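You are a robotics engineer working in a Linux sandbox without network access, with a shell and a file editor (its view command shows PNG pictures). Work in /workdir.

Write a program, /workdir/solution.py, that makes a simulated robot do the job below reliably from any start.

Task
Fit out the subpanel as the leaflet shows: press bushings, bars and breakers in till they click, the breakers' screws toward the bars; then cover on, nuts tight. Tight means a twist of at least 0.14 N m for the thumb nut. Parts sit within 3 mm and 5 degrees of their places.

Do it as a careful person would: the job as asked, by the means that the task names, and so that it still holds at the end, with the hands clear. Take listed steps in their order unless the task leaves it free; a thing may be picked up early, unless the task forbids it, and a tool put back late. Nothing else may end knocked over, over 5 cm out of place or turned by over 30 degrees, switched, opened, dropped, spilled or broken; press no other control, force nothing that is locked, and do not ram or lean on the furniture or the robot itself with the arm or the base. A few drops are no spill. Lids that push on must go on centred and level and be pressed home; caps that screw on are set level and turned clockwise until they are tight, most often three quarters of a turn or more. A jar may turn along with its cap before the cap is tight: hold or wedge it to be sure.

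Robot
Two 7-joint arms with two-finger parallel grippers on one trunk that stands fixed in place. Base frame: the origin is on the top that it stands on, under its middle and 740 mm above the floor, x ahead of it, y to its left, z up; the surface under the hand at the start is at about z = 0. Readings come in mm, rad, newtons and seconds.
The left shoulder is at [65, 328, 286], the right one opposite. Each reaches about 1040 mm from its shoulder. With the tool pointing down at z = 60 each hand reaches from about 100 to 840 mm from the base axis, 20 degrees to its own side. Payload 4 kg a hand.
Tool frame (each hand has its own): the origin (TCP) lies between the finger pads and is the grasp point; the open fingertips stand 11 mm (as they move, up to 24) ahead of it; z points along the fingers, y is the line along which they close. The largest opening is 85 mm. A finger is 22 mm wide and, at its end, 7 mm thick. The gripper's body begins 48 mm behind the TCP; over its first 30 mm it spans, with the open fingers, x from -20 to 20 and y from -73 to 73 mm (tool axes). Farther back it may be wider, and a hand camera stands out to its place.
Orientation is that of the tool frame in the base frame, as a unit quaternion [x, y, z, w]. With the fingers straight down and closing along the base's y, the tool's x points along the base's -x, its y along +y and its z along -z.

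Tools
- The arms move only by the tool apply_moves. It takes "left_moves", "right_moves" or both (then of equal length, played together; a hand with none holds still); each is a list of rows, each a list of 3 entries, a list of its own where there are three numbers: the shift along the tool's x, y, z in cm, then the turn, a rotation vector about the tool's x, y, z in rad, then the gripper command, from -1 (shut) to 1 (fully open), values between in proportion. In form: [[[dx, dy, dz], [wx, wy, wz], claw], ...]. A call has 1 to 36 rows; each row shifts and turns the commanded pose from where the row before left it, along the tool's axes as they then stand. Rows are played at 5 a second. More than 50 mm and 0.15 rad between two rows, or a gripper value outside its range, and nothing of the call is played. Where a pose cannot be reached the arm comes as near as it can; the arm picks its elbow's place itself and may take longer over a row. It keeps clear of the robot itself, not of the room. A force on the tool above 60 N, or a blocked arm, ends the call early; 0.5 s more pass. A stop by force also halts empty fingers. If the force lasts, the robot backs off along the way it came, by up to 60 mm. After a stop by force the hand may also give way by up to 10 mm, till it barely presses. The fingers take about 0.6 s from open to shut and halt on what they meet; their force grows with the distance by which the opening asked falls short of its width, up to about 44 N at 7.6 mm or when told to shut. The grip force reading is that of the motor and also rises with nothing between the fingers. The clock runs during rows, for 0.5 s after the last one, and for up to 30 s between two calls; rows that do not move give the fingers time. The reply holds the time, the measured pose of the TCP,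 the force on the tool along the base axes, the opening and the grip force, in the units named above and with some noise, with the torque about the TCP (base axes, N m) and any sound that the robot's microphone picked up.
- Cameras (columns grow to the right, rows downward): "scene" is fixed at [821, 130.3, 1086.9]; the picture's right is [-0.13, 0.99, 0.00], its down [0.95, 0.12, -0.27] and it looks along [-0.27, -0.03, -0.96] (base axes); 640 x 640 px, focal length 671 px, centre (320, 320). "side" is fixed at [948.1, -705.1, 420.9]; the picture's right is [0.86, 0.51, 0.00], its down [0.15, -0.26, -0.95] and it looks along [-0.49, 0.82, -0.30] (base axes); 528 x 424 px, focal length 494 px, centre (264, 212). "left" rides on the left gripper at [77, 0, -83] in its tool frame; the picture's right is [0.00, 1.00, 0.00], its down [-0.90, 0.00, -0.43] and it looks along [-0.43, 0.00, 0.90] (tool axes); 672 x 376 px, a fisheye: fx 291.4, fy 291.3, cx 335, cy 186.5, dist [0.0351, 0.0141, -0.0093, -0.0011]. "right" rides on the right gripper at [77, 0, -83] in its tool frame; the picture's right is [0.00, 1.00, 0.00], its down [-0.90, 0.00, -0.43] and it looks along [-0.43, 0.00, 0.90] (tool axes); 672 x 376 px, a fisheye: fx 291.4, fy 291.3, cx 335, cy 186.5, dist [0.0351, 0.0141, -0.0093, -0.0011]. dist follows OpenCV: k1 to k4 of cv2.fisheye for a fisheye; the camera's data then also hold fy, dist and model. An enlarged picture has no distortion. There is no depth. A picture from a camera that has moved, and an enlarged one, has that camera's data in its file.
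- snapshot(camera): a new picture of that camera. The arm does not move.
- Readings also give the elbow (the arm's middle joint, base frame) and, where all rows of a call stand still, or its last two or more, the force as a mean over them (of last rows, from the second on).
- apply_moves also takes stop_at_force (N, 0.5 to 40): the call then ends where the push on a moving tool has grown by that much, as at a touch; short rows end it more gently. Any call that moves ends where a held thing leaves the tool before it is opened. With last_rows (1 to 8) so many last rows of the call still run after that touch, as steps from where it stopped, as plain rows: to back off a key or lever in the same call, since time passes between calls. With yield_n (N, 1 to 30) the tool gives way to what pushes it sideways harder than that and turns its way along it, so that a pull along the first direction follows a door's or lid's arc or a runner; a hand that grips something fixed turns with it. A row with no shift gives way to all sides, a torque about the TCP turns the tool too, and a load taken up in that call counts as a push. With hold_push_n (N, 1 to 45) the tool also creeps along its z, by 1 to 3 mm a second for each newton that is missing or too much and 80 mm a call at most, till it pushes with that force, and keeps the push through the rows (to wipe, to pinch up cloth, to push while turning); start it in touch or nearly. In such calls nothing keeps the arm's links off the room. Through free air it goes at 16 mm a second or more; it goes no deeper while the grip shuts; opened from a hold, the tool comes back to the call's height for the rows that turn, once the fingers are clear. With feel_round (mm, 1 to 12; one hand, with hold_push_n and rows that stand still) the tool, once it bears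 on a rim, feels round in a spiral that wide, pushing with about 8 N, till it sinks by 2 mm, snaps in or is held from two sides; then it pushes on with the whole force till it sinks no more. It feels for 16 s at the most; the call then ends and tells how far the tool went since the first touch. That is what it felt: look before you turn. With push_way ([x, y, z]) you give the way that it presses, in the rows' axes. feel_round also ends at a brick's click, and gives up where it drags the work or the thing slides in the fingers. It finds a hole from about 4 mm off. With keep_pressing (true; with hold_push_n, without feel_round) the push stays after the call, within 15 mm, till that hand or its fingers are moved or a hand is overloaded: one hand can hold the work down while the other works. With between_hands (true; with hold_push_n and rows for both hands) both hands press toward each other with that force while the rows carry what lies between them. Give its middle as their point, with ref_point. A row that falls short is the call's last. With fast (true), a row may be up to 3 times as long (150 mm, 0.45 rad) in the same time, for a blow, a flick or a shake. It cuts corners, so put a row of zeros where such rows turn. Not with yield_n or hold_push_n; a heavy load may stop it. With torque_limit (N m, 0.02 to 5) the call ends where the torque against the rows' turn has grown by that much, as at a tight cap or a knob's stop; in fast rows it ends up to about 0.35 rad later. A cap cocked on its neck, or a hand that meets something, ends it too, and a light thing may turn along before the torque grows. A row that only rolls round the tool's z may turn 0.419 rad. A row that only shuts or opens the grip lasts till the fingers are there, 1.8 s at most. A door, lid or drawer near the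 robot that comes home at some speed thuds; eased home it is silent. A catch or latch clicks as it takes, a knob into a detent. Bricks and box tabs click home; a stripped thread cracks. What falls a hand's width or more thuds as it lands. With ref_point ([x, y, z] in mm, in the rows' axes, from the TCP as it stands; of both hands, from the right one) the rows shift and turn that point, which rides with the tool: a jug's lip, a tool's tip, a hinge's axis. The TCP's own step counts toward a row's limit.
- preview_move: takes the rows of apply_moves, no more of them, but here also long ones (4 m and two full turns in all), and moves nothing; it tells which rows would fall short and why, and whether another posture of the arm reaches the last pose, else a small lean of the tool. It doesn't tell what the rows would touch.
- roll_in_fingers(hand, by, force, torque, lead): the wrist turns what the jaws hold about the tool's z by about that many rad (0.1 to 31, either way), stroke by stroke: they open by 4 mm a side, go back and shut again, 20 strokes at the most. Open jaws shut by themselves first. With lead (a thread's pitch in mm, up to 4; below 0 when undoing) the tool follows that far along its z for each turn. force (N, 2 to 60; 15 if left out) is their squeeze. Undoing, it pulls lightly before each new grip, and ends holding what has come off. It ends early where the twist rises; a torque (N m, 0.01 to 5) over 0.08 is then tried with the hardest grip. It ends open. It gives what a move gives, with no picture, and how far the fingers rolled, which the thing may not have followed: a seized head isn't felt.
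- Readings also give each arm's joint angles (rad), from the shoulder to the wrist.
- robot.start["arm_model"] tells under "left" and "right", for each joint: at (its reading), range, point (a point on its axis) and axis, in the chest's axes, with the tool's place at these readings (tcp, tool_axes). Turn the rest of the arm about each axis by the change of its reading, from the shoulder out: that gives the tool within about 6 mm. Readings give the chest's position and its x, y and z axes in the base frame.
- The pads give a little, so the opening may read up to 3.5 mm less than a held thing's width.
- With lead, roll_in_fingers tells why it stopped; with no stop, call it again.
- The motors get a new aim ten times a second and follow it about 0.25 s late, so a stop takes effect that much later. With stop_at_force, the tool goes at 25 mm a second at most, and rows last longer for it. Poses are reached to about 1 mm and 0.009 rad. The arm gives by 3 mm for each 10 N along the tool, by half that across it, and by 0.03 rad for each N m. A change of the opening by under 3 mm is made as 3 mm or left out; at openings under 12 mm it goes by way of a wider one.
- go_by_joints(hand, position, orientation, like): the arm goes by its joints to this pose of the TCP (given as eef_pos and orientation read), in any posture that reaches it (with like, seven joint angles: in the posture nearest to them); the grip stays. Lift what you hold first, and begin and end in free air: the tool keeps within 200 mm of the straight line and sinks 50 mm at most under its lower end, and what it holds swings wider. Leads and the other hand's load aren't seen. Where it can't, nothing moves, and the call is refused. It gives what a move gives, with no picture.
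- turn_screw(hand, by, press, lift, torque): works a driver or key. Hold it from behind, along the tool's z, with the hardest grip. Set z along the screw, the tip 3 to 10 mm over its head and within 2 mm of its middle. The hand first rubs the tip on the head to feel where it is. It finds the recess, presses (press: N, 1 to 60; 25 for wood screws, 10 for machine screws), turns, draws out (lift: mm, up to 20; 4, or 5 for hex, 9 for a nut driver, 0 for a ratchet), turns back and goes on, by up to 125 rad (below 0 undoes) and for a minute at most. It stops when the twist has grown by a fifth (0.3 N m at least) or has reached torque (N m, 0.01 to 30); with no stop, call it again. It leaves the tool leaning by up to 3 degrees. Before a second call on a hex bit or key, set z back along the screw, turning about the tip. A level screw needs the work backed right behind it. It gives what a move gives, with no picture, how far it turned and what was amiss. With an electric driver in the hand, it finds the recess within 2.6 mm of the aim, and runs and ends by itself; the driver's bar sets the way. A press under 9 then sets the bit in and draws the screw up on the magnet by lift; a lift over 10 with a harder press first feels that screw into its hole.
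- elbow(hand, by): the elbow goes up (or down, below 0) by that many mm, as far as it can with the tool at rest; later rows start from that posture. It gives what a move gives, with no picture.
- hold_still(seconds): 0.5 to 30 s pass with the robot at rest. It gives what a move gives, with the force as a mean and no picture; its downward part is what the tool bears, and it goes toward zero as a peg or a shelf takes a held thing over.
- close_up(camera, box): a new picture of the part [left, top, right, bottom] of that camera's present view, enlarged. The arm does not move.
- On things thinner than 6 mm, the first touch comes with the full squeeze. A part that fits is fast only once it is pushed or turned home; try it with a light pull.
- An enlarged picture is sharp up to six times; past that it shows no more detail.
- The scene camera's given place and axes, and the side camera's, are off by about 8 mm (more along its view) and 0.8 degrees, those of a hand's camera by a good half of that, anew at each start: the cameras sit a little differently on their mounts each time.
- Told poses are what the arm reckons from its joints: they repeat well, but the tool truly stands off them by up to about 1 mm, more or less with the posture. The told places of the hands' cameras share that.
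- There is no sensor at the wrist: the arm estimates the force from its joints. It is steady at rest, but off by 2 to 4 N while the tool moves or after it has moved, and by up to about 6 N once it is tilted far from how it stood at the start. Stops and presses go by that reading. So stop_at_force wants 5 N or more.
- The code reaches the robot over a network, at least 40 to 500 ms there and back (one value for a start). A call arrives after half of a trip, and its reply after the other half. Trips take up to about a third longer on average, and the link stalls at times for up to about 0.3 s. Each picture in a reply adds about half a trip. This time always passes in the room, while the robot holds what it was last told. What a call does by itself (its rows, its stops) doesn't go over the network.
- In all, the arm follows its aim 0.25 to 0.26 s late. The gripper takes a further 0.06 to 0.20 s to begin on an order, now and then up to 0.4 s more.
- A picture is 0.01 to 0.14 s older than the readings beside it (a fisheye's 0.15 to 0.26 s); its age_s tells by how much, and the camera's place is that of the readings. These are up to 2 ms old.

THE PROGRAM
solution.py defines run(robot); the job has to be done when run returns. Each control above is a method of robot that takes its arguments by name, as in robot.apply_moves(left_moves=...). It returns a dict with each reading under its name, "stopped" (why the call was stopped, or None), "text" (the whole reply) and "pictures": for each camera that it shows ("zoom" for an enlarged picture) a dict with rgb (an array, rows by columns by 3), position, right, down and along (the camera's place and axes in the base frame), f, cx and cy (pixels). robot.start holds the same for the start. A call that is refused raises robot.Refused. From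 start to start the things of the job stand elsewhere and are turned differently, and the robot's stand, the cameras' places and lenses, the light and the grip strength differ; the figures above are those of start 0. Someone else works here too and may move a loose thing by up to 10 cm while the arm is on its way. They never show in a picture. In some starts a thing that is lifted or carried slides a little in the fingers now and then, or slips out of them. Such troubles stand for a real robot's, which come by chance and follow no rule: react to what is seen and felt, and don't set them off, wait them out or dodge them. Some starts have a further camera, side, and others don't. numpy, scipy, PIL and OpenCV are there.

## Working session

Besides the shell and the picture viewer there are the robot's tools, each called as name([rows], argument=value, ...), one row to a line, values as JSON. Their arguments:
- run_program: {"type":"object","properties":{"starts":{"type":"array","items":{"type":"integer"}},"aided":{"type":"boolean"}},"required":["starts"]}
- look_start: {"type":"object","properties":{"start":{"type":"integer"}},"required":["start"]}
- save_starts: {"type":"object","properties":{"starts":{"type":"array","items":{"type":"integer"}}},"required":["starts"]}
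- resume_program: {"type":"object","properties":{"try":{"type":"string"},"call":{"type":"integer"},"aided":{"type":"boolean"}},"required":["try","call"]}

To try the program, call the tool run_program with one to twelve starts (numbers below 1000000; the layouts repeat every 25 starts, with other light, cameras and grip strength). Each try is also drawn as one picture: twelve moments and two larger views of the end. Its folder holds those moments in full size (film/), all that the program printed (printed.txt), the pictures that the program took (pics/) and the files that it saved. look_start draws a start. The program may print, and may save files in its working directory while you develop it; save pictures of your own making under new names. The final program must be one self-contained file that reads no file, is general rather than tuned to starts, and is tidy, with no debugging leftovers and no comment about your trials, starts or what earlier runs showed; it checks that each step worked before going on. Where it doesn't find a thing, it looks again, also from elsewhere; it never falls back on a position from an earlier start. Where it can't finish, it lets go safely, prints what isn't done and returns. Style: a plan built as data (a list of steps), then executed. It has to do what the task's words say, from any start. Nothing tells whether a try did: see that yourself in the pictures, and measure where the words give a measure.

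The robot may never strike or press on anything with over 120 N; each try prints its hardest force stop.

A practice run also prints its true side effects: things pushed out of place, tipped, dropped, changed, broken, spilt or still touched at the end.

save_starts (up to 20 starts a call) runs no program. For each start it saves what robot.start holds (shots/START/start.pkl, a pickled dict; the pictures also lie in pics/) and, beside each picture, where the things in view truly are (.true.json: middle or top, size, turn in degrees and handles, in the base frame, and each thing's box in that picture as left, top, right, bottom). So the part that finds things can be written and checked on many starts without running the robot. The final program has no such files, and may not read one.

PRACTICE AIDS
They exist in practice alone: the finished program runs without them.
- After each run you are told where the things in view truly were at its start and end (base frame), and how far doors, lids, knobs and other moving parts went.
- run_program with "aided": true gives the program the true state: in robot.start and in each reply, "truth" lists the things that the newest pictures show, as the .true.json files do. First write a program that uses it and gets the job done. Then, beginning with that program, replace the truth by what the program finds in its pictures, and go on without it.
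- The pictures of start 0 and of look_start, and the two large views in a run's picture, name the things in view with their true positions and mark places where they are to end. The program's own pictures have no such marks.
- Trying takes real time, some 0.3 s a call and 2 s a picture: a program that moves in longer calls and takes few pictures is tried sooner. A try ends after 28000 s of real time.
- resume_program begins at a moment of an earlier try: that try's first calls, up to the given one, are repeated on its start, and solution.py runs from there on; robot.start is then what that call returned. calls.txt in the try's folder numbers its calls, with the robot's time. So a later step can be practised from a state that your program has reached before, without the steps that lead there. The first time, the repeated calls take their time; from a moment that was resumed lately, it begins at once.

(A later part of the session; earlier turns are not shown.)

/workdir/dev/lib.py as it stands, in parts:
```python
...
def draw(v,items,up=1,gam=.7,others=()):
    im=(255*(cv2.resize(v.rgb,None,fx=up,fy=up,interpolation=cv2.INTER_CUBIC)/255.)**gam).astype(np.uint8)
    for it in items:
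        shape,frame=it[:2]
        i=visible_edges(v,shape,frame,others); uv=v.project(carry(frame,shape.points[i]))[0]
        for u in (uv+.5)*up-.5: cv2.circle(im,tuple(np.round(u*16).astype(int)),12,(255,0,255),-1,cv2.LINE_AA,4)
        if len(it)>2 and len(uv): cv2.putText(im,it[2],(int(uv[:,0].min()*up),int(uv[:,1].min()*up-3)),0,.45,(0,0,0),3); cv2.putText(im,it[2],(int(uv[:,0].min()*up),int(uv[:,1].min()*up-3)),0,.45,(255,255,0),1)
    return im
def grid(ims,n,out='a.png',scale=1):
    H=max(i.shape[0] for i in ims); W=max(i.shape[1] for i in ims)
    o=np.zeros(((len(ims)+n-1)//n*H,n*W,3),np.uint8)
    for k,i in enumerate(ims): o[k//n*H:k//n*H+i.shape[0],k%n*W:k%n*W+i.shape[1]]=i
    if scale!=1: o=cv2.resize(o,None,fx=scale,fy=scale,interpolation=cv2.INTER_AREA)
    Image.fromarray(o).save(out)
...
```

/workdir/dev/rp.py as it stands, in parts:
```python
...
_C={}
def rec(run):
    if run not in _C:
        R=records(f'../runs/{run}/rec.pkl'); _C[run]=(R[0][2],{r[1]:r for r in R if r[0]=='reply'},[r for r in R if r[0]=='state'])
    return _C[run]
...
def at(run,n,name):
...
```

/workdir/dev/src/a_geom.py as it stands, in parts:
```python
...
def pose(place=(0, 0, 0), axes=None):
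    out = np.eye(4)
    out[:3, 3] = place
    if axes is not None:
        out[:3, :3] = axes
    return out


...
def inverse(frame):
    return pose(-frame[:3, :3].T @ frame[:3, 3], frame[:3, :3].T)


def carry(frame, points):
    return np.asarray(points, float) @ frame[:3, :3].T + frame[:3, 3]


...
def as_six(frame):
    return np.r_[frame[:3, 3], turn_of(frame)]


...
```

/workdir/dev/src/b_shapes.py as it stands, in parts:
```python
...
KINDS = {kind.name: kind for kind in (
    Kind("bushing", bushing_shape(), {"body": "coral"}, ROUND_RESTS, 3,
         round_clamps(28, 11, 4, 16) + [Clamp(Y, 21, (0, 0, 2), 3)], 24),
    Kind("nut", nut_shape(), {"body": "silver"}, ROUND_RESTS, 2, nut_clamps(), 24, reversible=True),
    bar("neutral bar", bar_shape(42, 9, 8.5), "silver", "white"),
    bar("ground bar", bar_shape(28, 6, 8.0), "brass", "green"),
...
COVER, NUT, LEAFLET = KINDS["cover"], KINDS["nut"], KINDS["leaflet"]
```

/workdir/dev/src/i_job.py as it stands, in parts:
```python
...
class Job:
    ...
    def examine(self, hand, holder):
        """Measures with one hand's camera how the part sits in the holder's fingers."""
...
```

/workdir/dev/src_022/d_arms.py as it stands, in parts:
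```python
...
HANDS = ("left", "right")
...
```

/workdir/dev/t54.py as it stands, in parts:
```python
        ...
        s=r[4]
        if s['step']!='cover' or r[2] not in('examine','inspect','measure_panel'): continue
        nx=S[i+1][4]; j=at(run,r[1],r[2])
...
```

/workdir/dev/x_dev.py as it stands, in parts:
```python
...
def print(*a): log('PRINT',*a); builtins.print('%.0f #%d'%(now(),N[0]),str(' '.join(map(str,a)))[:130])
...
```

```bash
cd /workdir/dev/src; sed -n 1,276p c_vision.py
```

```text
# ---------------------------------------------------------------- fitting shapes to pictures

WINDOW = 45.0


def told_frame(picture):
    return pose(picture["position"], turn(turn_of(np.c_[picture["right"], picture["down"], picture["along"]])))


class View:
    """One pinhole picture.  `mounts` holds the correction of each camera's told place."""

    def __init__(self, camera, picture, mounts, screens=()):
        self.camera, self.mounts, self.screens = camera, mounts, list(screens)
        self.told = told_frame(picture)
        self.focal, self.centre = float(picture["f"]), np.array([picture["cx"], picture["cy"]], float) - 0.5
        self.rgb = picture["rgb"]
        self.size = np.array(self.rgb.shape[1::-1])
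        self.tones = cv2.GaussianBlur(np.log(self.rgb.astype(np.float32) + 40), (0, 0), 0.8)
        self.brightness = np.log(np.percentile(self.rgb[::4, ::4].mean(2), 70) + 10)
        self.unexplained = np.ones(self.rgb.shape[:2], np.uint8)

    @property
    def frame(self):
        return self.told @ self.mounts[self.camera]

    def project(self, points):
        local = carry(inverse(self.frame), points)
        depth = np.maximum(local[..., 2], 1.0)
        return self.centre + self.focal * local[..., :2] / depth[..., None], depth

    def point_at(self, pixel, height):
        eye, ray = self.frame[:3, 3], self.frame[:3, :3] @ np.r_[pixel - self.centre, self.focal]
        return eye + ray * (height - eye[2]) / ray[2]

    def pass_over(self, things):
        """Keeps searches from being drawn to the edges of these things."""
        self.unexplained[:] = 1
        for shape, frame, _ in things:
            pixels, depth = self.project(carry(frame, shape.corners))
            if depth.min() > 20:
                hull = cv2.convexHull(np.round(pixels).astype(np.int32))
                cv2.fillConvexPoly(self.unexplained, hull, 0)
                cv2.polylines(self.unexplained, [hull], True, 0, int(4 * self.focal / depth.mean()) + 1)

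    def shows(self, points, others=(), border=4):
        pixels, _ = self.project(points)
        seen = ((pixels > border) & (pixels < self.size - 1 - border)).all(1)
        eye = self.frame[:3, 3]
        for shape, frame, margin in self.screens + list(others):
            index = np.flatnonzero(seen)
            seen[index] = ~shape.hides(frame, eye, points[index], margin)
        return seen


def sample(image, pixels):
    grid = pixels.reshape(len(pixels), -1, 2).astype(np.float32)
    values = cv2.remap(image, grid, None, cv2.INTER_LINEAR, borderMode=cv2.BORDER_REPLICATE)
    return values.reshape(pixels.shape[:-1] + image.shape[2:])


def differences(earlier, later):
    """By how much two pictures of a fixed camera differ beyond noise, a slight shift and soft shadows."""
    tones = later.tones - cv2.GaussianBlur(later.tones - earlier.tones, (0, 0), 5)
    excess = np.maximum(tones - cv2.dilate(earlier.tones, None), cv2.erode(earlier.tones, None) - tones).max(2)
    return cv2.dilate(np.maximum(excess - 0.04, 0), np.ones((5, 5)))


def visible_edges(view, shape, frame, others=()):
    """Indices of the edge samples that the view can show."""
    index = shape.edges_seen_from(carry(inverse(frame), view.frame[:3, 3]))
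    return index[view.shows(carry(frame, shape.points[index]), others)]


def match_edges(view, shape, frame, index, reach):
    """Looks across each sample for the picture's edge, `reach` mm at most to either side.

    Gives the points, the direction in which each is measured, its offset in mm and its strength.
    """
    points = carry(frame, shape.points[index])
    pixels, depth = view.project(points)
    along = unit(view.project(points + 0.1 * shape.tangents[index] @ frame[:3, :3].T)[0] - pixels)
    across = along[:, ::-1] * [-1, 1]
    scale = view.focal / np.median(depth)
    span = max(reach * scale, 1.5)
    steps = np.arange(-int(span) - 3, int(span) + 4)
    width = max(1.0, 0.7 * scale) * np.array([-1, 0, 1])
    grid = (pixels[:, None, None] + steps[:, None, None] * across[:, None, None]
            + width[:, None] * along[:, None, None])
    profile = sample(view.tones, grid).mean(2)
    slope = np.linalg.norm(profile[:, 2:] - profile[:, :-2], axis=2)
    before, middle, after = slope[:, :-2], slope[:, 1:-1], slope[:, 2:]
    offsets = steps[2:-2] + np.clip((after - before) / (4 * middle - 2 * after - 2 * before + 1e-6), -0.5, 0.5)
    strength = np.where((middle >= before) & (middle > after), middle ** 2 / (middle ** 2 + 0.08 ** 2), 0)
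    best = np.arange(len(index)), (strength * np.exp(-2 * (offsets / span) ** 2)).argmax(1)
    local = np.c_[across, -(across * (pixels - view.centre)).sum(1) / view.focal]
    return points, local @ view.frame[:3, :3].T, offsets[best] * depth / view.focal, strength[best]


def weights(offsets, strength, reach):
    return strength / (1 + (offsets / (0.4 * reach)) ** 2) ** 2


def nudged(frame, pivot, step):
    return pose(pivot + step[:3]) @ spin(step[3:]) @ pose(-pivot) @ frame


def fit(shape, frame, view, reaches, spread, others=(), expected=None, axes=np.eye(3)):
    """Moves the shape onto the picture's edges.

    `spread` tells how far it may stray from the expected frame, in three shifts and three turns along `axes`.
    """
    expected = frame if expected is None else expected
    basis = np.kron(np.eye(2), axes)
    prior = basis @ np.diag(1 / np.square(spread)) @ basis.T
    for count, reach in enumerate(reaches):
        if count % 3 == 0:
            index = visible_edges(view, shape, frame, others)
        pivot = carry(frame, shape.middle)
        normal = prior.copy()
        pull = prior @ np.r_[carry(expected, shape.middle) - pivot, cv2.Rodrigues(expected[:3, :3] @ frame[:3, :3].T)[0].ravel()]
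        if len(index) > 3:
            points, ways, offsets, strength = match_edges(view, shape, frame, index, reach)
            rates = np.c_[ways, np.cross(points - pivot, ways)]
            weighted = rates * weights(offsets, strength, reach)[:, None] / (0.4 + 0.3 * reach) ** 2
            normal += weighted.T @ rates
            pull += weighted.T @ offsets
        frame = nudged(frame, pivot, np.linalg.solve(normal, pull))
    return frame


def agreement(shape, frame, view, others=(), reach=1.5):
    """The share of the visible edge samples that lie on edges of the picture, and their number.

    Samples on the silhouette count double.
    """
    index = visible_edges(view, shape, frame, others)
    if len(index) <= 3:
        return 0.0, 0
    _, _, offsets, strength = match_edges(view, shape, frame, index, reach)
    sight = carry(inverse(frame), view.frame[:3, 3]) - shape.points[index]
    weight = 1 + ((shape.left[index] * sight).sum(1) * (shape.right[index] * sight).sum(1) < 0)
    return weight @ (strength * np.exp(-(1.5 * offsets / reach) ** 2)) / (weight.sum() + 4), len(index)


def edge_maps(view, plane, half, cell):
    """How much each cell of a square in the plane looks like an edge, for twelve directions."""
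    steps = np.arange(-half, half + 1) * cell
    grid = np.stack([*np.meshgrid(steps, steps), np.zeros((len(steps), len(steps)))], -1)
    pixels, depth = view.project(carry(plane, grid))
    blurred = cv2.GaussianBlur(view.tones, (0, 0), max(0.3, 0.4 * cell * view.focal / depth[half, half]))
    flat = sample(blurred, pixels)
    dx, dy = cv2.Sobel(flat, -1, 1, 0, scale=0.25), cv2.Sobel(flat, -1, 0, 1, scale=0.25)
    xx, yy, xy = (dx * dx).sum(2), (dy * dy).sum(2), (dx * dy).sum(2)
    total = xx + yy + 1e-9
    inside = ((pixels > 1) & (pixels < view.size - 2)).all(2)
    strength = total / (total + 0.12 ** 2) * inside * sample(view.unexplained, pixels)
    maps = [strength * ((xx * s * s + yy * c * c - 2 * xy * s * c) / total) ** 5
            for s, c in zip(np.sin(np.arange(12) * np.pi / 12), np.cos(np.arange(12) * np.pi / 12))]
    return [(50 * (each + cv2.dilate(each, np.ones((3, 3))))).astype(np.uint16) for each in maps]


def search(view, shape, guesses, plane, reach, cell, count):
    """Slides each guessed frame over the plane, `reach` mm each way; gives the frames that match best."""
    eye, half, margin = carry(inverse(plane), view.frame[:3, 3]), int(reach / cell), int(1.5 * shape.radius / cell) + 3
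    maps, side, peaks = edge_maps(view, plane, half + margin, cell), 2 * half + 1, []
    window = np.ones((2 * min(6, int(0.2 * shape.radius / cell) + 1) + 1,) * 2)

    def flattened(points):
        return (eye + (points - eye) * (eye[2] / (eye[2] - points[:, 2:])))[:, :2] / cell

    for guess in guesses:
        index, local = shape.edges_seen_from(carry(inverse(guess), view.frame[:3, 3])), inverse(plane) @ guess
        index = index[::len(index) // 130 + 1]
        spots = flattened(carry(local, shape.points[index]))
        ways = flattened(carry(local, shape.points[index] + shape.tangents[index])) - spots
        bins = np.round(np.arctan2(ways[:, 1], ways[:, 0]) * 12 / np.pi).astype(int) % 12
        score = np.zeros((side, side), np.uint16)
        for (x, y), way in zip(np.clip(np.round(spots).astype(int) + margin, 0, 2 * margin).tolist(), bins):
            score += maps[way][y:y + side, x:x + side]
        rows, columns = np.nonzero((score == cv2.dilate(score, window)) & (score > 5 * len(index)))
        for k in np.argsort(score[rows, columns])[:-count - 1:-1]:
            shift = plane[:3, :2] @ [columns[k] - half, rows[k] - half] * cell
            peaks.append((score[rows[k], columns[k]] / 100 / (len(index) + 8), shift, guess))
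    best = []
    for score, shift, guess in sorted(peaks, key=lambda peak: -peak[0])[:40 * count]:
        rivals = [other for _, moved, other in best if np.linalg.norm(moved - shift) < 0.4 * shape.radius]
        if len(best) < count and len(rivals) < 4 and all(gap(guess, other)[1] > 0.4 for other in rivals):
            best.append((score, shift, guess))
    return [(score, shifted(guess, shift)) for score, shift, guess in best]


@lru_cache(8)
def aspects(shape, is_round, distance):
    """How the shape's edges look from every side: the turn that shows that side, and the samples as complex numbers."""
    count = 16 if is_round else 340
    heights = np.cos((np.arange(count) + 0.5) * np.pi / count) if is_round else (np.arange(count) + 0.5) * 2 / count - 1
    found = []
    for number, height in enumerate(heights):
        way = turn(Z * 2.4 * number) @ [np.sqrt(1 - height ** 2), 0, height]
        axes, index = turn(swing_between(way, Z)), shape.edges_seen_from(shape.middle + distance * way)
        index = index[::len(index) // 80 + 1]
        ends = [(shape.points[index] + step * shape.tangents[index] - shape.middle) @ axes.T for step in (0, 1)]
        spots, ahead = (each[:, :2] @ [1, 1j] / (1 - each[:, 2] / distance) for each in ends)
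        found.append((axes, spots, ahead - spots))
    return found


def search_all_ways(view, shape, is_round, centre):
    """Tries every orientation within WINDOW of the centre; gives scores and frames."""
    eye, cell, margin = view.frame[:3, 3], shape.radius / 16, 21
    half, rolls = int(WINDOW / cell) + 2, np.exp(2j * np.pi * np.arange(32) / 32)[:, None]
    plane = pose(centre, turn(swing_between(Z, unit(eye - centre))))
    maps, side, peaks = np.array(edge_maps(view, plane, half + margin, cell), np.uint8), 2 * half + 1, []
    if maps.max(0)[margin // 2:-margin // 2, margin // 2:-margin // 2].sum() < 4000:
        return []
    patches = np.lib.stride_tricks.sliding_window_view(maps, (side, side), (1, 2))
    for axes, spots, ways in aspects(shape, is_round, round(np.linalg.norm(eye - centre) / 50) * 50):
        x, y = (np.clip(np.round(each / cell).astype(int) + margin, 0, 2 * margin) for each in ((spots * rolls).real, (spots * rolls).imag))
        scores = patches[np.round(np.angle(ways * rolls) * 12 / np.pi).astype(int) % 12, y, x].sum(1, dtype=np.uint16)
        best = scores.reshape(len(rolls), -1).max(1)
        for roll in np.argsort(best)[-8 if is_round else -2:]:
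            row, column = np.unravel_index(scores[roll].argmax(), (side, side))
            place = carry(plane, np.array([column - half, row - half, 0]) * cell)
            facing = turn(swing_between(plane[:3, 2], unit(eye - place))) @ plane[:3, :3] @ turn(Z * np.angle(rolls[roll, 0]))
            peaks.append((best[roll] / 100 / (len(spots) + 8), pose(place, facing @ axes) @ pose(-shape.middle)))
    return sorted(peaks, key=lambda peak: -peak[0])[:60]


def turned_about(shape, rest, place, step, span=2 * np.pi):
    """Frames that have the shape's middle over the place and its foot on it, turned step by step."""
    height = -((shape.corners - shape.middle) @ rest[2]).min()
    return [pose(place + Z * height, turn(Z * yaw) @ rest) @ pose(-shape.middle) for yaw in np.arange(0, span - 1e-6, step)]


def nearer_and_farther(view, shape, frame, offsets):
    sight = unit(carry(frame, shape.middle) - view.frame[:3, 3])
    return [shifted(frame, sight * offset) for offset in offsets]


def best_fit(shape, starts, view, reaches, spread, **options):
    """The best agreement and its frame, of the fits from several starts."""
    frames = [fit(shape, start, view, reaches, spread, **options) for start in starts]
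    scores = [agreement(shape, frame, view, options.get("others", ()), max(reaches[-1], 1.5))[0] for frame in frames]
    return max(scores), frames[np.argmax(scores)]


def sight_panel(view, rough):
    """The panel's frame as an uncalibrated picture shows it."""
    guesses = [frame for yaw in (-3, -1.5, 0, 1.5, 3)
               for frame in nearer_and_farther(view, PANEL.shape, rough @ spin(Z * yaw * DEG), (-16, -12, -8, -4, 0, 4, 8, 12, 16))]
    frame = search(view, PANEL.shape, guesses, shifted(rough, Z * 20), 45, 1.5, 1)[0][1]
    for offsets in ((-6, -3, 0, 3, 6), (-3, 0, 3)):
        score, frame = best_fit(PANEL.shape, nearer_and_farther(view, PANEL.shape, frame, offsets), view,
                                (6, 5, 4, 3, 3, 2, 2, 1.5, 1), (30, 30, 30, 0.02, 0.02, 0.1))
    return score, frame


def sight_pads(view, tool):
    """The tool's frame as an uncalibrated picture shows its open fingers."""
    view.screens = []
    guesses = nearer_and_farther(view, PADS, tool, np.arange(-12, 13, 2))
    plane = pose(carry(tool, PADS.middle), view.frame[:3, :3] @ FINGERS_DOWN)
    starts = [frame for _, frame in search(view, PADS, guesses, plane, 14, 0.7, 2)]
    return best_fit(PADS, starts, view, (2, 2, 1.5, 1, 1, 0.7, 0.7), (8, 8, 8, 0.01, 0.01, 0.01))


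def patch_tones(view, shape, frame, others=()):
    """Label, redness, blueness and brightness of each marked point that the view shows."""
    points, normals = carry(frame, shape.patches[:, :3]), shape.patches[:, 3:] @ frame[:3, :3].T
    eye = view.frame[:3, 3]
    seen = ((unit(eye - points) * normals).sum(1) > 0.25) & view.shows(points, [(shape, frame, 0.0), *others])
    if not seen.any():
        return shape.labels[seen], np.zeros((0, 3))
    red, green, blue = np.log(np.exp(sample(view.tones, view.project(points[seen])[0])) - 30).T
    return shape.labels[seen], np.c_[red - green, blue - green, (red + green + blue) / 3 - view.brightness]
```

```bash
cd /workdir/dev; sed -i "s/r\[2\] not in('examine','inspect','measure_panel')/r[2] not in('examine','measure_panel')/" t54.py; OMP_NUM_THREADS=1 python t54.py 023_start{16,17,2,3,15,12,9,13,14} 2>&1 | cut -c1-200
```

```text
023_start16
  panel 561 err [-0.2 -0.9 -0.2] [-0.  -1.3]
  examine 574 before [-0.2  1.1 -0.1] [ 0.1  after [2.8 0.9 0.6] [-0.1 -0.6  0.1] cam [-77. -57. 116.]
023_start17
  panel 577 err [ 0.1 -0.5 -0.5] [ 0.3 -0.8]
  examine 592 before [-1.8  0.6 -1. ] [ 0.2  after [1.4 1.2 0.5] [ 0.2 -0.5 -0.6] cam [-79. -63. 116.]
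023_start2
  panel 580 err [ 1.7 -0.1  0.1] [1.9 0.1]
  examine 593 before [ 7.5 -0.3  1. ] [0. after [3.1 1.5 0.7] [-0.2 -0.6  0.3] cam [-79. -54. 101.]
  examine 651 before [ 2.1  2.3 -3.3] [1. after [ 3.3  3.4 -1.6] [1.5 0.2 0.2] cam [-77. -54. 103.]
  panel 725 err [ 3.2 -0.6 -0.5] [3.4 0.2]
  examine 739 before [ -2.6   0.3 -13.5] [ 0.6  after [ -0.4   0.4 -13.3] [ 0.4 -5.5  0.6] cam [ 69. -59. 119.]
  examine 797 before [ -3.5  -0.  -14.6] [0. after [ -9.4   1.5 -11.1] [0.6 0.2 1. ] cam [ 64. -56. 122.]
  examine 873 before [-0.4 -0.2 -0.1] [ 0.1  after [-0.4 -0.1 -0.6] [-0.2 -0.2  0.2] cam [ 77.  52. 110.]
023_start3
  panel 525 err [-0.5 -0.6  0.1] [-0.6 -0.1]
  examine 536 before [-1.1 -0.1 -0.1] [ 0.2  after [-1.2 -0.2  0.2] [ 0.3 -0.3  0.7] cam [-73.  57. 108.]
  examine 594 before [-0.3 -0.5 -4.8] [ 0.   after [ 6.  -1.   0.4] [-0.2 -0.8  0.1] cam [-68.  57. 112.]
  panel 666 err [-1.6 -1.3 -0.8] [-1.8 -0.9]
  examine 677 before [ 0.8  0.1 -0.4] [ 0.3  after [ 1.3 -0.1 -0.2] [ 0.4 -0.   0.3] cam [ 73.  54. 108.]
023_start15
  panel 510 err [-0.4  1.7 -0.9] [-0.2  2.3]
  examine 523 before [1.8 1.9 0.5] [ 0.   after [-1.3  1.3 -0.3] [ 0.7 -0.7  0.5] cam [-84. -57. 119.]
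023_start12
  panel 595 err [-1.  -1.3 -0.3] [-0.8 -2.3]
  examine 609 before [ 0.  -0.3 -0.4] [-0.3  after [ 1.2 -0.6 -0.1] [ 0.   0.4 -0.1] cam [-76.  54. 111.]
023_start9
  panel 482 err [-0.3 -0.7  0. ] [-0.5 -1.1]
  examine 494 before [-0.  -0.6  0.5] [-0.2  after [ 0.4 -0.3  0.6] [-0.3 -0.  -0.6] cam [-73.  59. 102.]
023_start13
  panel 487 err [0.5 1.4 0.5] [0.7 1.5]
  examine 500 before [1.  0.9 0.9] [ 0.3  after [0.4 0.8 1.5] [ 0.3 -0.3  0.3] cam [-71. -59. 107.]
023_start14
  panel 494 err [0.8 0.5 0.2] [1.5 0.3]
  examine 506 before [-1.1 -0.8 -0.7] [ 0.5  after [-0.1  0.3  0.3] [ 0.5 -0.4 -0.5] cam [-83.  55. 115.]
```

```bash
cd /workdir/dev; cat > t55.py <<'E'
from rp import *
ims=[]
for run,n in (('023_start16',574),('023_start2',593),('023_start3',594),('023_start2',739)):
    j=at(run,n,'examine'); s=j.examine(*j.args); v=j.views[-1]; print(v.size,s.score)
    ims.append(cv2.resize(draw(v,[(COVER.shape,s.frame)]),(620,620)))
grid(ims,2)
E
OMP_NUM_THREADS=1 python t55.py
```

```text
[672 672] 0.8397565548458293
[672 672] 0.7677285013698951
[672 672] 0.6916540053590156
[672 672] 0.4283036565402545
```

View /workdir/dev/a.png

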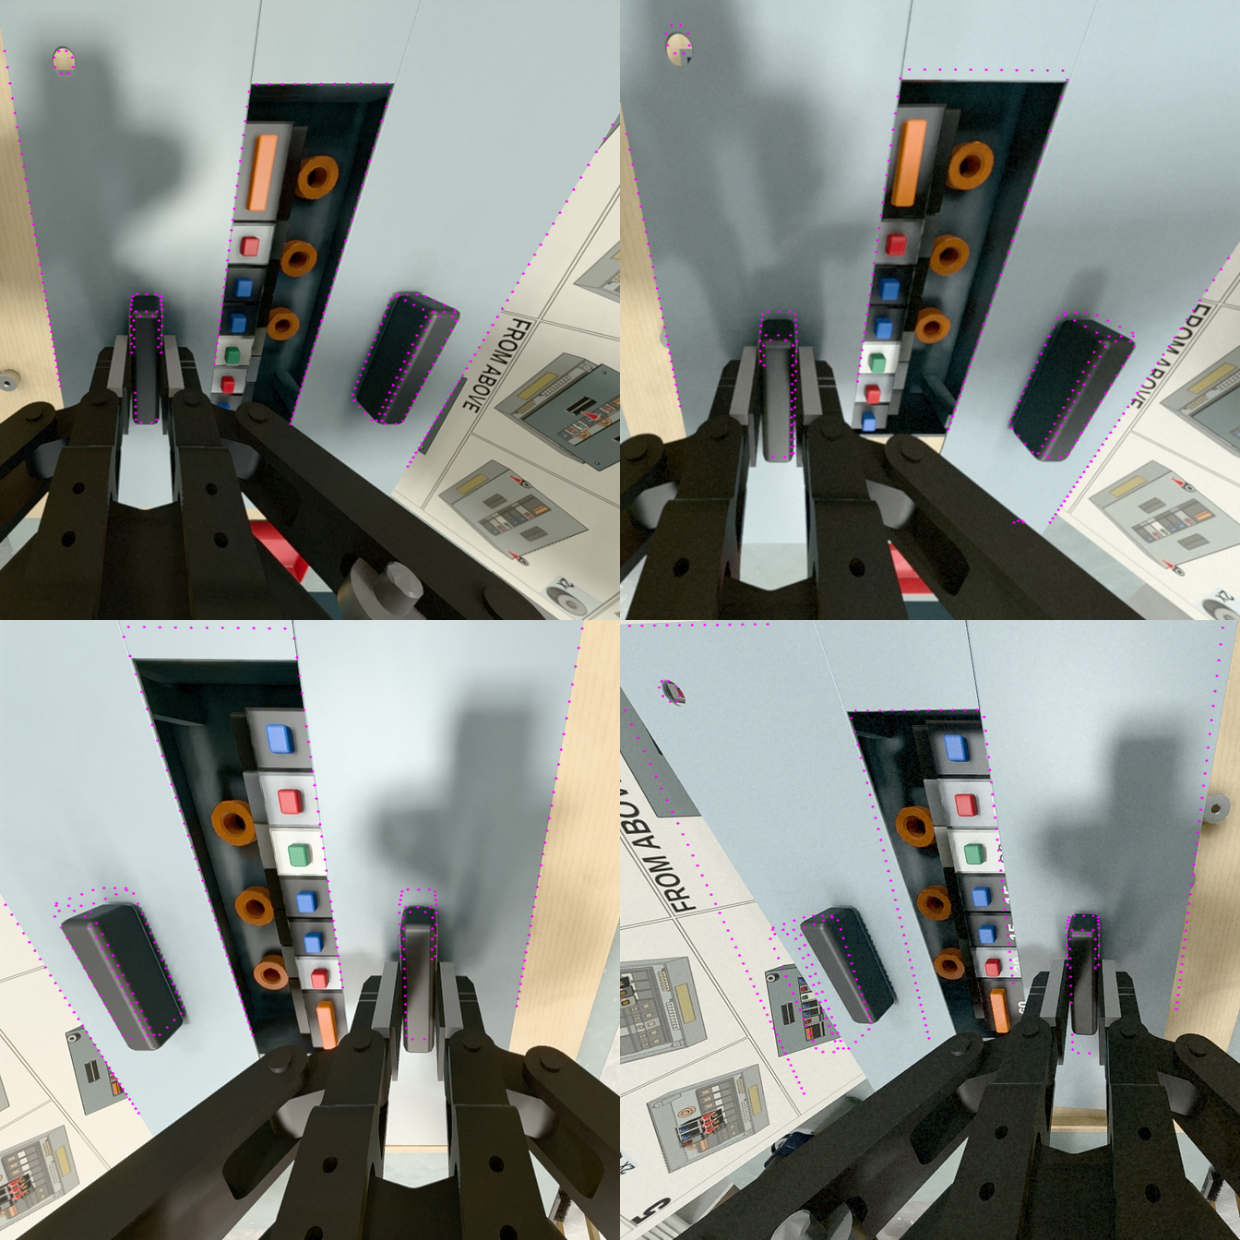

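```bash
cd /workdir/dev; cat > t56.py <<'E'
"""mean error (true - believed) in the tool frame, per hand: inspect, own examine, panel"""
from rp import *
import rp
NAME={'bushing':'bushing','nut':'nut','neutral bar':'neutral','ground bar':'ground','60 A breaker':'double','30 A breaker':'white','20 A breaker':'grey','15 A breaker':'black s','cover':'cover'}
def tool(s,h): r=s['reading']; return pose(r[f'{h}_eef_pos'],Rotation.from_quat(r[f'{h}_orientation']).as_matrix())
for run in sys.argv[1:]:
    _,R,S=rec(run); E={}
    for i,r in enumerate(S[:-1]):
        s,nx,n=r[4],S[i+1][4],r[1]; T=R.get(n+1,[0,0,0,{}])[3].get('truth',[])
        if r[2]=='examine' and r[3][0]==r[3][1] and r[3][0] in nx['held']:
            h=r[3][0]; k,f,_,_=nx['held'][h]; m=carry(tool(s,h)@inverse(f),KINDS[k].shape.middle); key='exam'+'C'*(k=='cover')
        elif r[2]=='inspect' and len(nx['loose'])==len(s['loose']):
            h=r[3][0]; k,f,_=nx['loose'][r[3][1][1]]; m=carry(f,KINDS[k].shape.middle); key='insp'
        elif r[2]=='measure_panel':
            h=r[3][0]; k=None; key='panel'; m=carry(nx['panel'],(0,0,34.75))
        else: continue
        c=[np.array(t['centre']) for t in T if (NAME[k] if k else 'subpanel box') in t['name']]
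        if c:
            e=min(c,key=lambda c:np.linalg.norm(c-m))-m
            if np.linalg.norm(e)<6: E.setdefault((h,key),[]).append(tool(s,h)[:3,:3].T@e)
    for h in HANDS: print(run[-7:],h[0],' '.join('%s%d %s'%(k,len(E[h,k]),np.median(E[h,k],0)) for k in('insp','exam','examC','panel') if (h,k) in E),'| mount',as_six(S[-1][4]['mounts'][h])*[1,1,1,57,57,57])
    rp._C.clear()
E
OMP_NUM_THREADS=1 python t56.py 023_start{16,17,2,3,15,12,9,13,14} 2>&1 | cut -c1-220
```

```text
start16 l exam7 [-1.1  1.5  0.5] examC1 [-2.7  1.  -0.6] panel7 [-0.   1.2 -0.4] | mount [-1.5  1.  -4.4  0.2 -0.2 -0.2]
start16 r exam8 [0.6 0.1 0.4] panel7 [ 0.3 -0.1 -0.1] | mount [1.3 3.1 6.5 0.3 0.2 0.1]
start17 l insp1 [-1.5  1.7  2.6] exam5 [ 0.1  1.8 -0.2] examC1 [-1.3  1.1 -0.5] panel6 [ 0.3  1.1 -0.5] | mount [-7.2 -1.4 -5.2  0.6 -0.1 -0.2]
start17 r exam9 [-0.4 -0.3  0.4] panel7 [-0.1 -0.6  0.1] | mount [ 2.3  2.   5.1 -0.2 -0.4 -0.1]
_start2 l exam3 [ 1.9  0.4 -0.3] examC2 [-3.2  2.3  0.5] panel3 [ 1.9 -0.1 -0.3] | mount [ 0.8 -0.5  9.   0.   0.5 -0.1]
_start2 r exam11 [-0.3 -0.1  0.5] examC1 [-0.5  0.1  0.6] panel11 [0.1 0.3 0.2] | mount [ 4.  -0.5  0.3 -0.2 -0.6 -0.2]
_start3 l exam7 [-2.6 -1.8 -0.9] panel6 [-2.6 -1.4 -1.1] | mount [ 0.4 -0.4 -2.1 -0.3 -0.2 -0. ]
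_start3 r exam7 [ 1.3 -0.1  0.2] examC3 [ 1.2 -0.3 -0.2] panel8 [ 0.7 -0.4  0.2] | mount [ 1.7  1.8  4.9 -0.1  0.5  0. ]
start15 l exam3 [-1.5 -1.6  1.1] examC1 [1.4 1.2 0.3] panel4 [-0.5 -2.1  0.2] | mount [  0.4   0.7 -12.3   0.   -0.3   0.1]
start15 r exam11 [-0.6  0.1  0.4] panel9 [ 0.3 -0.6  0. ] | mount [-0.3  3.4 -2.4 -0.3  0.2  0.1]
start12 l exam10 [ 0.2 -0.1 -0.1] panel8 [-0.7 -0.  -0. ] | mount [-6.8  4.1 -4.3  0.1 -0.  -0.5]
start12 r exam4 [-0.4 -1.1  1.5] examC1 [-1.3 -0.6  0.1] panel5 [ 0.  -1.6  0.3] | mount [-1.  -0.7  1.2 -0.1 -0.2  0.1]
_start9 l exam10 [ 0.3  2.2 -0.1] panel8 [ 0.2  2.8 -0.4] | mount [ 0.6 -1.8 -1.5  0.1 -0.3 -0.8]
_start9 r exam6 [ 0.5 -1.   0.1] examC1 [-0.4 -0.2 -0.6] panel6 [ 0.5 -0.9 -0.1] | mount [ 1.9 -1.5 10.6  0.   0.4  0.4]
start13 l exam7 [ 0.9 -1.3 -0.1] examC1 [-0.4  0.7 -1.5] panel8 [ 1.2 -1.4 -0.4] | mount [-2.3  3.   6.5 -0.2 -0.   0.1]
start13 r exam7 [ 0.1 -0.2 -0.1] panel5 [ 1.2 -0.8 -0.4] | mount [ 0.6 -1.4  3.6 -0.4  0.7  0.1]
start14 l exam8 [2.  0.2 0.1] panel6 [ 1.8  0.5 -0.1] | mount [-3.7  0.9 -6.2  0.2 -0.5 -0.4]
start14 r exam6 [-0.9 -0.5  0.3] examC1 [ 0.2  0.3 -0.3] panel7 [-0.3 -0.1 -0.2] | mount [-3.  -4.5 -5.2  0.2 -0.4  0.2]
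```

```bash
cd /workdir; for s in 3 16 14; do echo "--- $s"; awk '/^=== thumb/{f=1} f' runs/023_start$s/log.txt | grep -E 'examine|measure|in_place|PRINT|hold_push|roll_|lower cpu' | cut -c1-170 | awk '!/lower cpu/ || c++<3' | head -24; done; echo; awk '/^=== thumb nut 2/{f=1} f' runs/023_start9/log.txt | grep -v '^  #' | cut -c1-170 | head -50
```

```text
--- 3
@704 examine cpu0 s0.78 nut [ 0.2  0.9 -1.3] [-0.1  0.3  0. ]
@705 measure_stud cpu0 [ 1.2 -0.6  0.7] [ 0.2  0.1 -0.1]
@710 lower cpu0 2.4
  #712 1134 l apply n4 {'hold_push_n': 5} [354.5 161.3 105.3] F [-1.7  2.3  5.4] w 20.7 
  #713 1198 l roll_ n0 {'by': 24} [353.5 158.6 102.7] F [-1.8  1.6  0.5] w 31.1 fingers rolled: 17.977 | strokes: 6
  #714 1268 l roll_ n0 {'by': 24} [353.5 158.3 100. ] F [-0.1 -0.4  0.1] w 31.1 fingers rolled: 16.057 | strokes: 6
  #715 1304 l roll_ n0 {'by': 24} [353.6 157.8  99.5] F [-0.6  1.5  0. ] w 30.8 fingers rolled: 3.822 | strokes: 4 | stopped: the twist at the wrist rose to the torque as
  #716 1317 l roll_ n0 {'by': 24} [353.5 158.   99.5] F [-0.2  0.5  0. ] w 31.1 fingers rolled: 0.384 | strokes: 2 | stopped: the twist at the wrist rose to the torque as
@718 in_place cpu0 True [-2.2  4.1 -1.1] [-0.4  1.  -0. ]
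@734 examine cpu0 s0.55 nut [ 0.4 -0.  -0.4] [-0.   0.6  0. ]
@735 measure_stud cpu0 [ 0.2 -0.6  1.7] [ 0.2  0.1 -0.3]
@740 lower cpu0 2.3
  #742 1356 r apply n4 {'hold_push_n': 5} [516.7 -57.1 105.2] F [-2.4  0.7  5.9] w 20.4 
  #743 1417 r roll_ n0 {'by': 24} [517.3 -57.8 104.1] F [-0.3  0.  -0.4] w 31.1 fingers rolled: 15.184 | strokes: 6
  #744 1487 r roll_ n0 {'by': 24} [517.9 -57.8 102.3] F [-1.  -0.3 -1.4] w 31.1 fingers rolled: 15.708 | strokes: 6
  #745 1534 r roll_ n0 {'by': 24} [517.7 -58.  101.2] F [ 0.  -0.2 -1.2] w 30.8 fingers rolled: 6.615 | strokes: 5 | stopped: the twist at the wrist rose to the torque as
  #746 1545 r roll_ n0 {'by': 24} [517.8 -58.  101.2] F [-1.  -0.9 -1. ] w 30.8 fingers rolled: 0.035 | strokes: 2 | stopped: the twist at the wrist rose to the torque as
@748 in_place cpu0 True [ 0.4 -0.8 -0.6] [-0.8  0.6 -0.1]
PRINT The subpanel is fitted out.
--- 16
@641 examine cpu0 s0.84 nut [ 0.2 -0.1  0.6] [ 0.   0.5 -0. ]
@642 measure_stud cpu0 [ 0.7  1.4 -0.1] [-0.2  0.1 -0. ]
@647 lower cpu0 4.9
  #649 994 r apply n4 {'hold_push_n': 5} [431.5 146.4 104.6] F [-1.  -2.9  5. ] w 20.8 
  #650 1066 r roll_ n0 {'by': 24} [432.2 145.6 103.4] F [ 0.6 -2.  -1.2] w 31.6 fingers rolled: 16.93 | strokes: 6
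  #651 1135 r roll_ n0 {'by': 24} [431.5 145.3 100.9] F [-1.4 -0.6 -0.9] w 31.6 fingers rolled: 15.708 | strokes: 6
  #652 1174 r roll_ n0 {'by': 24} [430.3 146.   99.2] F [ 1.9 -0.9 -0.2] w 32.0 fingers rolled: 5.341 | strokes: 4 | stopped: the twist at the wrist rose to the torque as
  #653 1184 r roll_ n0 {'by': 24} [431.2 145.7  99.1] F [ 2.1 -2.5 -1.4] w 31.2 fingers rolled: 0.017 | strokes: 2 | stopped: the twist at the wrist rose to the torque as
@655 in_place cpu0 True [-1.1 -1.2 -0.1] [-0.1 -0.1  0. ]
@672 lower cpu0 -2.9
@689 examine cpu0 s0.62 nut [ 1.   1.8 -1.3] [0.1 0.1 0. ]
@690 measure_stud cpu0 [ 2.   1.8 -0.6] [-0.2  0.1  0.3]
@695 lower cpu0 9.9
  #715 1281 l apply n4 {'hold_push_n': 5} [ 396.6 -121.8  105.1] F [-0.7 -5.5  5. ] w 20.4 
  #716 1345 l roll_ n0 {'by': 24} [ 396.1 -122.7  103. ] F [-0.2 -1.6  0.4] w 31.2 fingers rolled: 17.977 | strokes: 6
  #717 1415 l roll_ n0 {'by': 24} [ 395.5 -122.7  101.2] F [-0.6 -1.1  0.9] w 31.2 fingers rolled: 15.708 | strokes: 6
  #718 1451 l roll_ n0 {'by': 24} [ 395.8 -122.3  100.2] F [-0.8 -2.1  1.6] w 30.8 fingers rolled: 4.084 | strokes: 4 | stopped: the twist at the wrist rose to the torque
  #719 1464 l roll_ n0 {'by': 24} [ 395.5 -122.6  100. ] F [-1.1 -0.9  0.5] w 31.6 fingers rolled: 0.541 | strokes: 2 | stopped: the twist at the wrist rose to the torque
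@721 in_place cpu0 True [-1.4 -2.5 -0.9] [-0.5 -0.9 -0.2]
PRINT The subpanel is fitted out.
--- 14
@530 examine cpu0 s0.84 nut [ 0.1  1.1 -0.3] [-0.5 -0.   0. ]
@531 measure_stud cpu0 [-1.2  0.9 -0.6] [ 0.  -0.  -0.3]
@536 lower cpu0 9.4
@539 lower cpu0 10.6
@542 lower cpu0 9.3
  #547 844 l apply n4 {'hold_push_n': 5} [352.8 257.6 104.5] F [-0.4  0.2  3.8] w 20.0 
  #548 908 l roll_ n0 {'by': 24} [353.6 259.  102.2] F [ 0.7  0.2 -0.3] w 31.2 fingers rolled: 17.977 | strokes: 6
  #549 978 l roll_ n0 {'by': 24} [353.  258.2 100.4] F [0.9 0.8 0.5] w 31.2 fingers rolled: 15.708 | strokes: 6
  #550 1014 l roll_ n0 {'by': 24} [352.7 257.7  99.6] F [-0.3  0.  -1.1] w 30.8 fingers rolled: 3.822 | strokes: 4 | stopped: the twist at the wrist rose to the torque as
  #551 1028 l roll_ n0 {'by': 24} [352.8 257.5  99.3] F [ 0.   0.2 -1.2] w 31.6 fingers rolled: 0.541 | strokes: 2 | stopped: the twist at the wrist rose to the torque as
@553 in_place cpu0 True [ 0.9 -0.6  0.2] [-0.6  0.5 -0.2]
@566 examine cpu0 s0.77 nut [ 1.6  0.8 -0.4] [-0.1  0.8  0. ]
@567 measure_stud cpu0 [-0.7  0.9 -0.9] [ 0. -0.  0.]
  #574 1058 l apply n4 {'hold_push_n': 5} [517.7  43.1 105.3] F [0.3 0.8 5.2] w 20.8 
  #575 1121 l roll_ n0 {'by': 24} [517.4  43.5 104.5] F [-0.2 -0.7 -0.1] w 31.6 fingers rolled: 16.755 | strokes: 6
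  #576 1191 l roll_ n0 {'by': 24} [516.9  43.1 102.2] F [1.2 1.3 1.4] w 31.6 fingers rolled: 15.708 | strokes: 6
  #577 1238 l roll_ n0 {'by': 24} [517.8  42.4 101.6] F [ 0.3 -0.3  2. ] w 31.6 fingers rolled: 5.166 | strokes: 5 | stopped: the twist at the wrist rose to the torque as
  #578 1250 l roll_ n0 {'by': 24} [517.8  42.1 101.7] F [-0.8  1.7  0.4] w 30.8 fingers rolled: 0.192 | strokes: 2 | stopped: the twist at the wrist rose to the torque as
@580 in_place cpu0 True [ 0.7 -2.8  0. ] [0.1 0.4 0. ]
PRINT The subpanel is fitted out.

=== thumb nut 2 at 989 s, #535, real 2641
@537 survey cpu0 missing []
@539 hunt cpu0 
@539 retake cpu0 None
@539 next_pick cpu1 left w20 tilt0 cost2.9 nut [628. 146.  19.] up[ 0  0 10] yaw-0 s0.81
@540 inspect cpu0 nut [627. 147.  19.] up[ 0  0 10] yaw5 s0.84 moved [ 1.2  0.8 -0. ] [-0.  -0.   5.4]
@548 bring_home TROUBLE stopped in row 4 (left hand): the held thing left the tool; the commanded pose is now the measured one
PRINT thumb nut 2: stopped in row 4 (left hand): the held thing left the tool; the commanded pose is now the measured one
=== thumb nut 2 at 1017 s, #552, real 2698
@552 survey cpu1 missing []
      new nut [601.  72.  19.] up[ 0  0 10] yaw-0 s0.78
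@561 hunt cpu0 
@561 retake cpu0 None
@561 next_pick cpu1 left w20 tilt0 cost3.0 nut [601.  72.  19.] up[ 0  0 10] yaw-0 s0.78
@562 inspect cpu0 nut [600.  73.  19.] up[ 0  0 10] yaw3 s0.70 moved [ 0.9  1.1 -0. ] [-0. -0.  3.]
@571 examine cpu0 s0.69 nut [ 1.1  2.1 -0.6] [-0.1  0.1 -0. ]
@572 measure_stud cpu0 [ 0.5  3.6 -1.3] [0.1 0.1 0.5]
@577 lower cpu0 0.1
PRINT thumb nut 2: the nut is upside down
@584 lower cpu0 -4.1
@585 let_go cpu0 off [216.4 -93.  -
=== thumb nut 2 at 1063 s, #588, real 2820
@588 survey cpu0 missing []
@590 hunt cpu0 
@590 retake cpu0 None
@590 next_pick cpu6 left w20 tilt0 cost11.6 nut [605. 161.  18.] up[  0   0 -10] yaw60 s0.55
@592 inspect cpu0 nut [605. 161.  19.] up[  0   0 -10] yaw55 s0.69 moved [-0.1  0.1 -1.1] [-0.3 -0.1  5. ]
@604 examine cpu0 s0.89 nut [-0.1  0.7 -0.3] [ 0.3  0.3 -0.1]
@616 examine cpu0 s0.71 nut [-0.5  0.  -1.2] [ 0.6 -0.1 -0. ]
@617 measure_stud cpu0 [ 1.   2.2 -1.2] [0.1 0.1 0.4]
@622 lower cpu0 5.4
@630 in_place cpu0 True [-1.1  0.7 -0.1] [-0.8 -0.1 -0.2]
PRINT The subpanel is fitted out.
```

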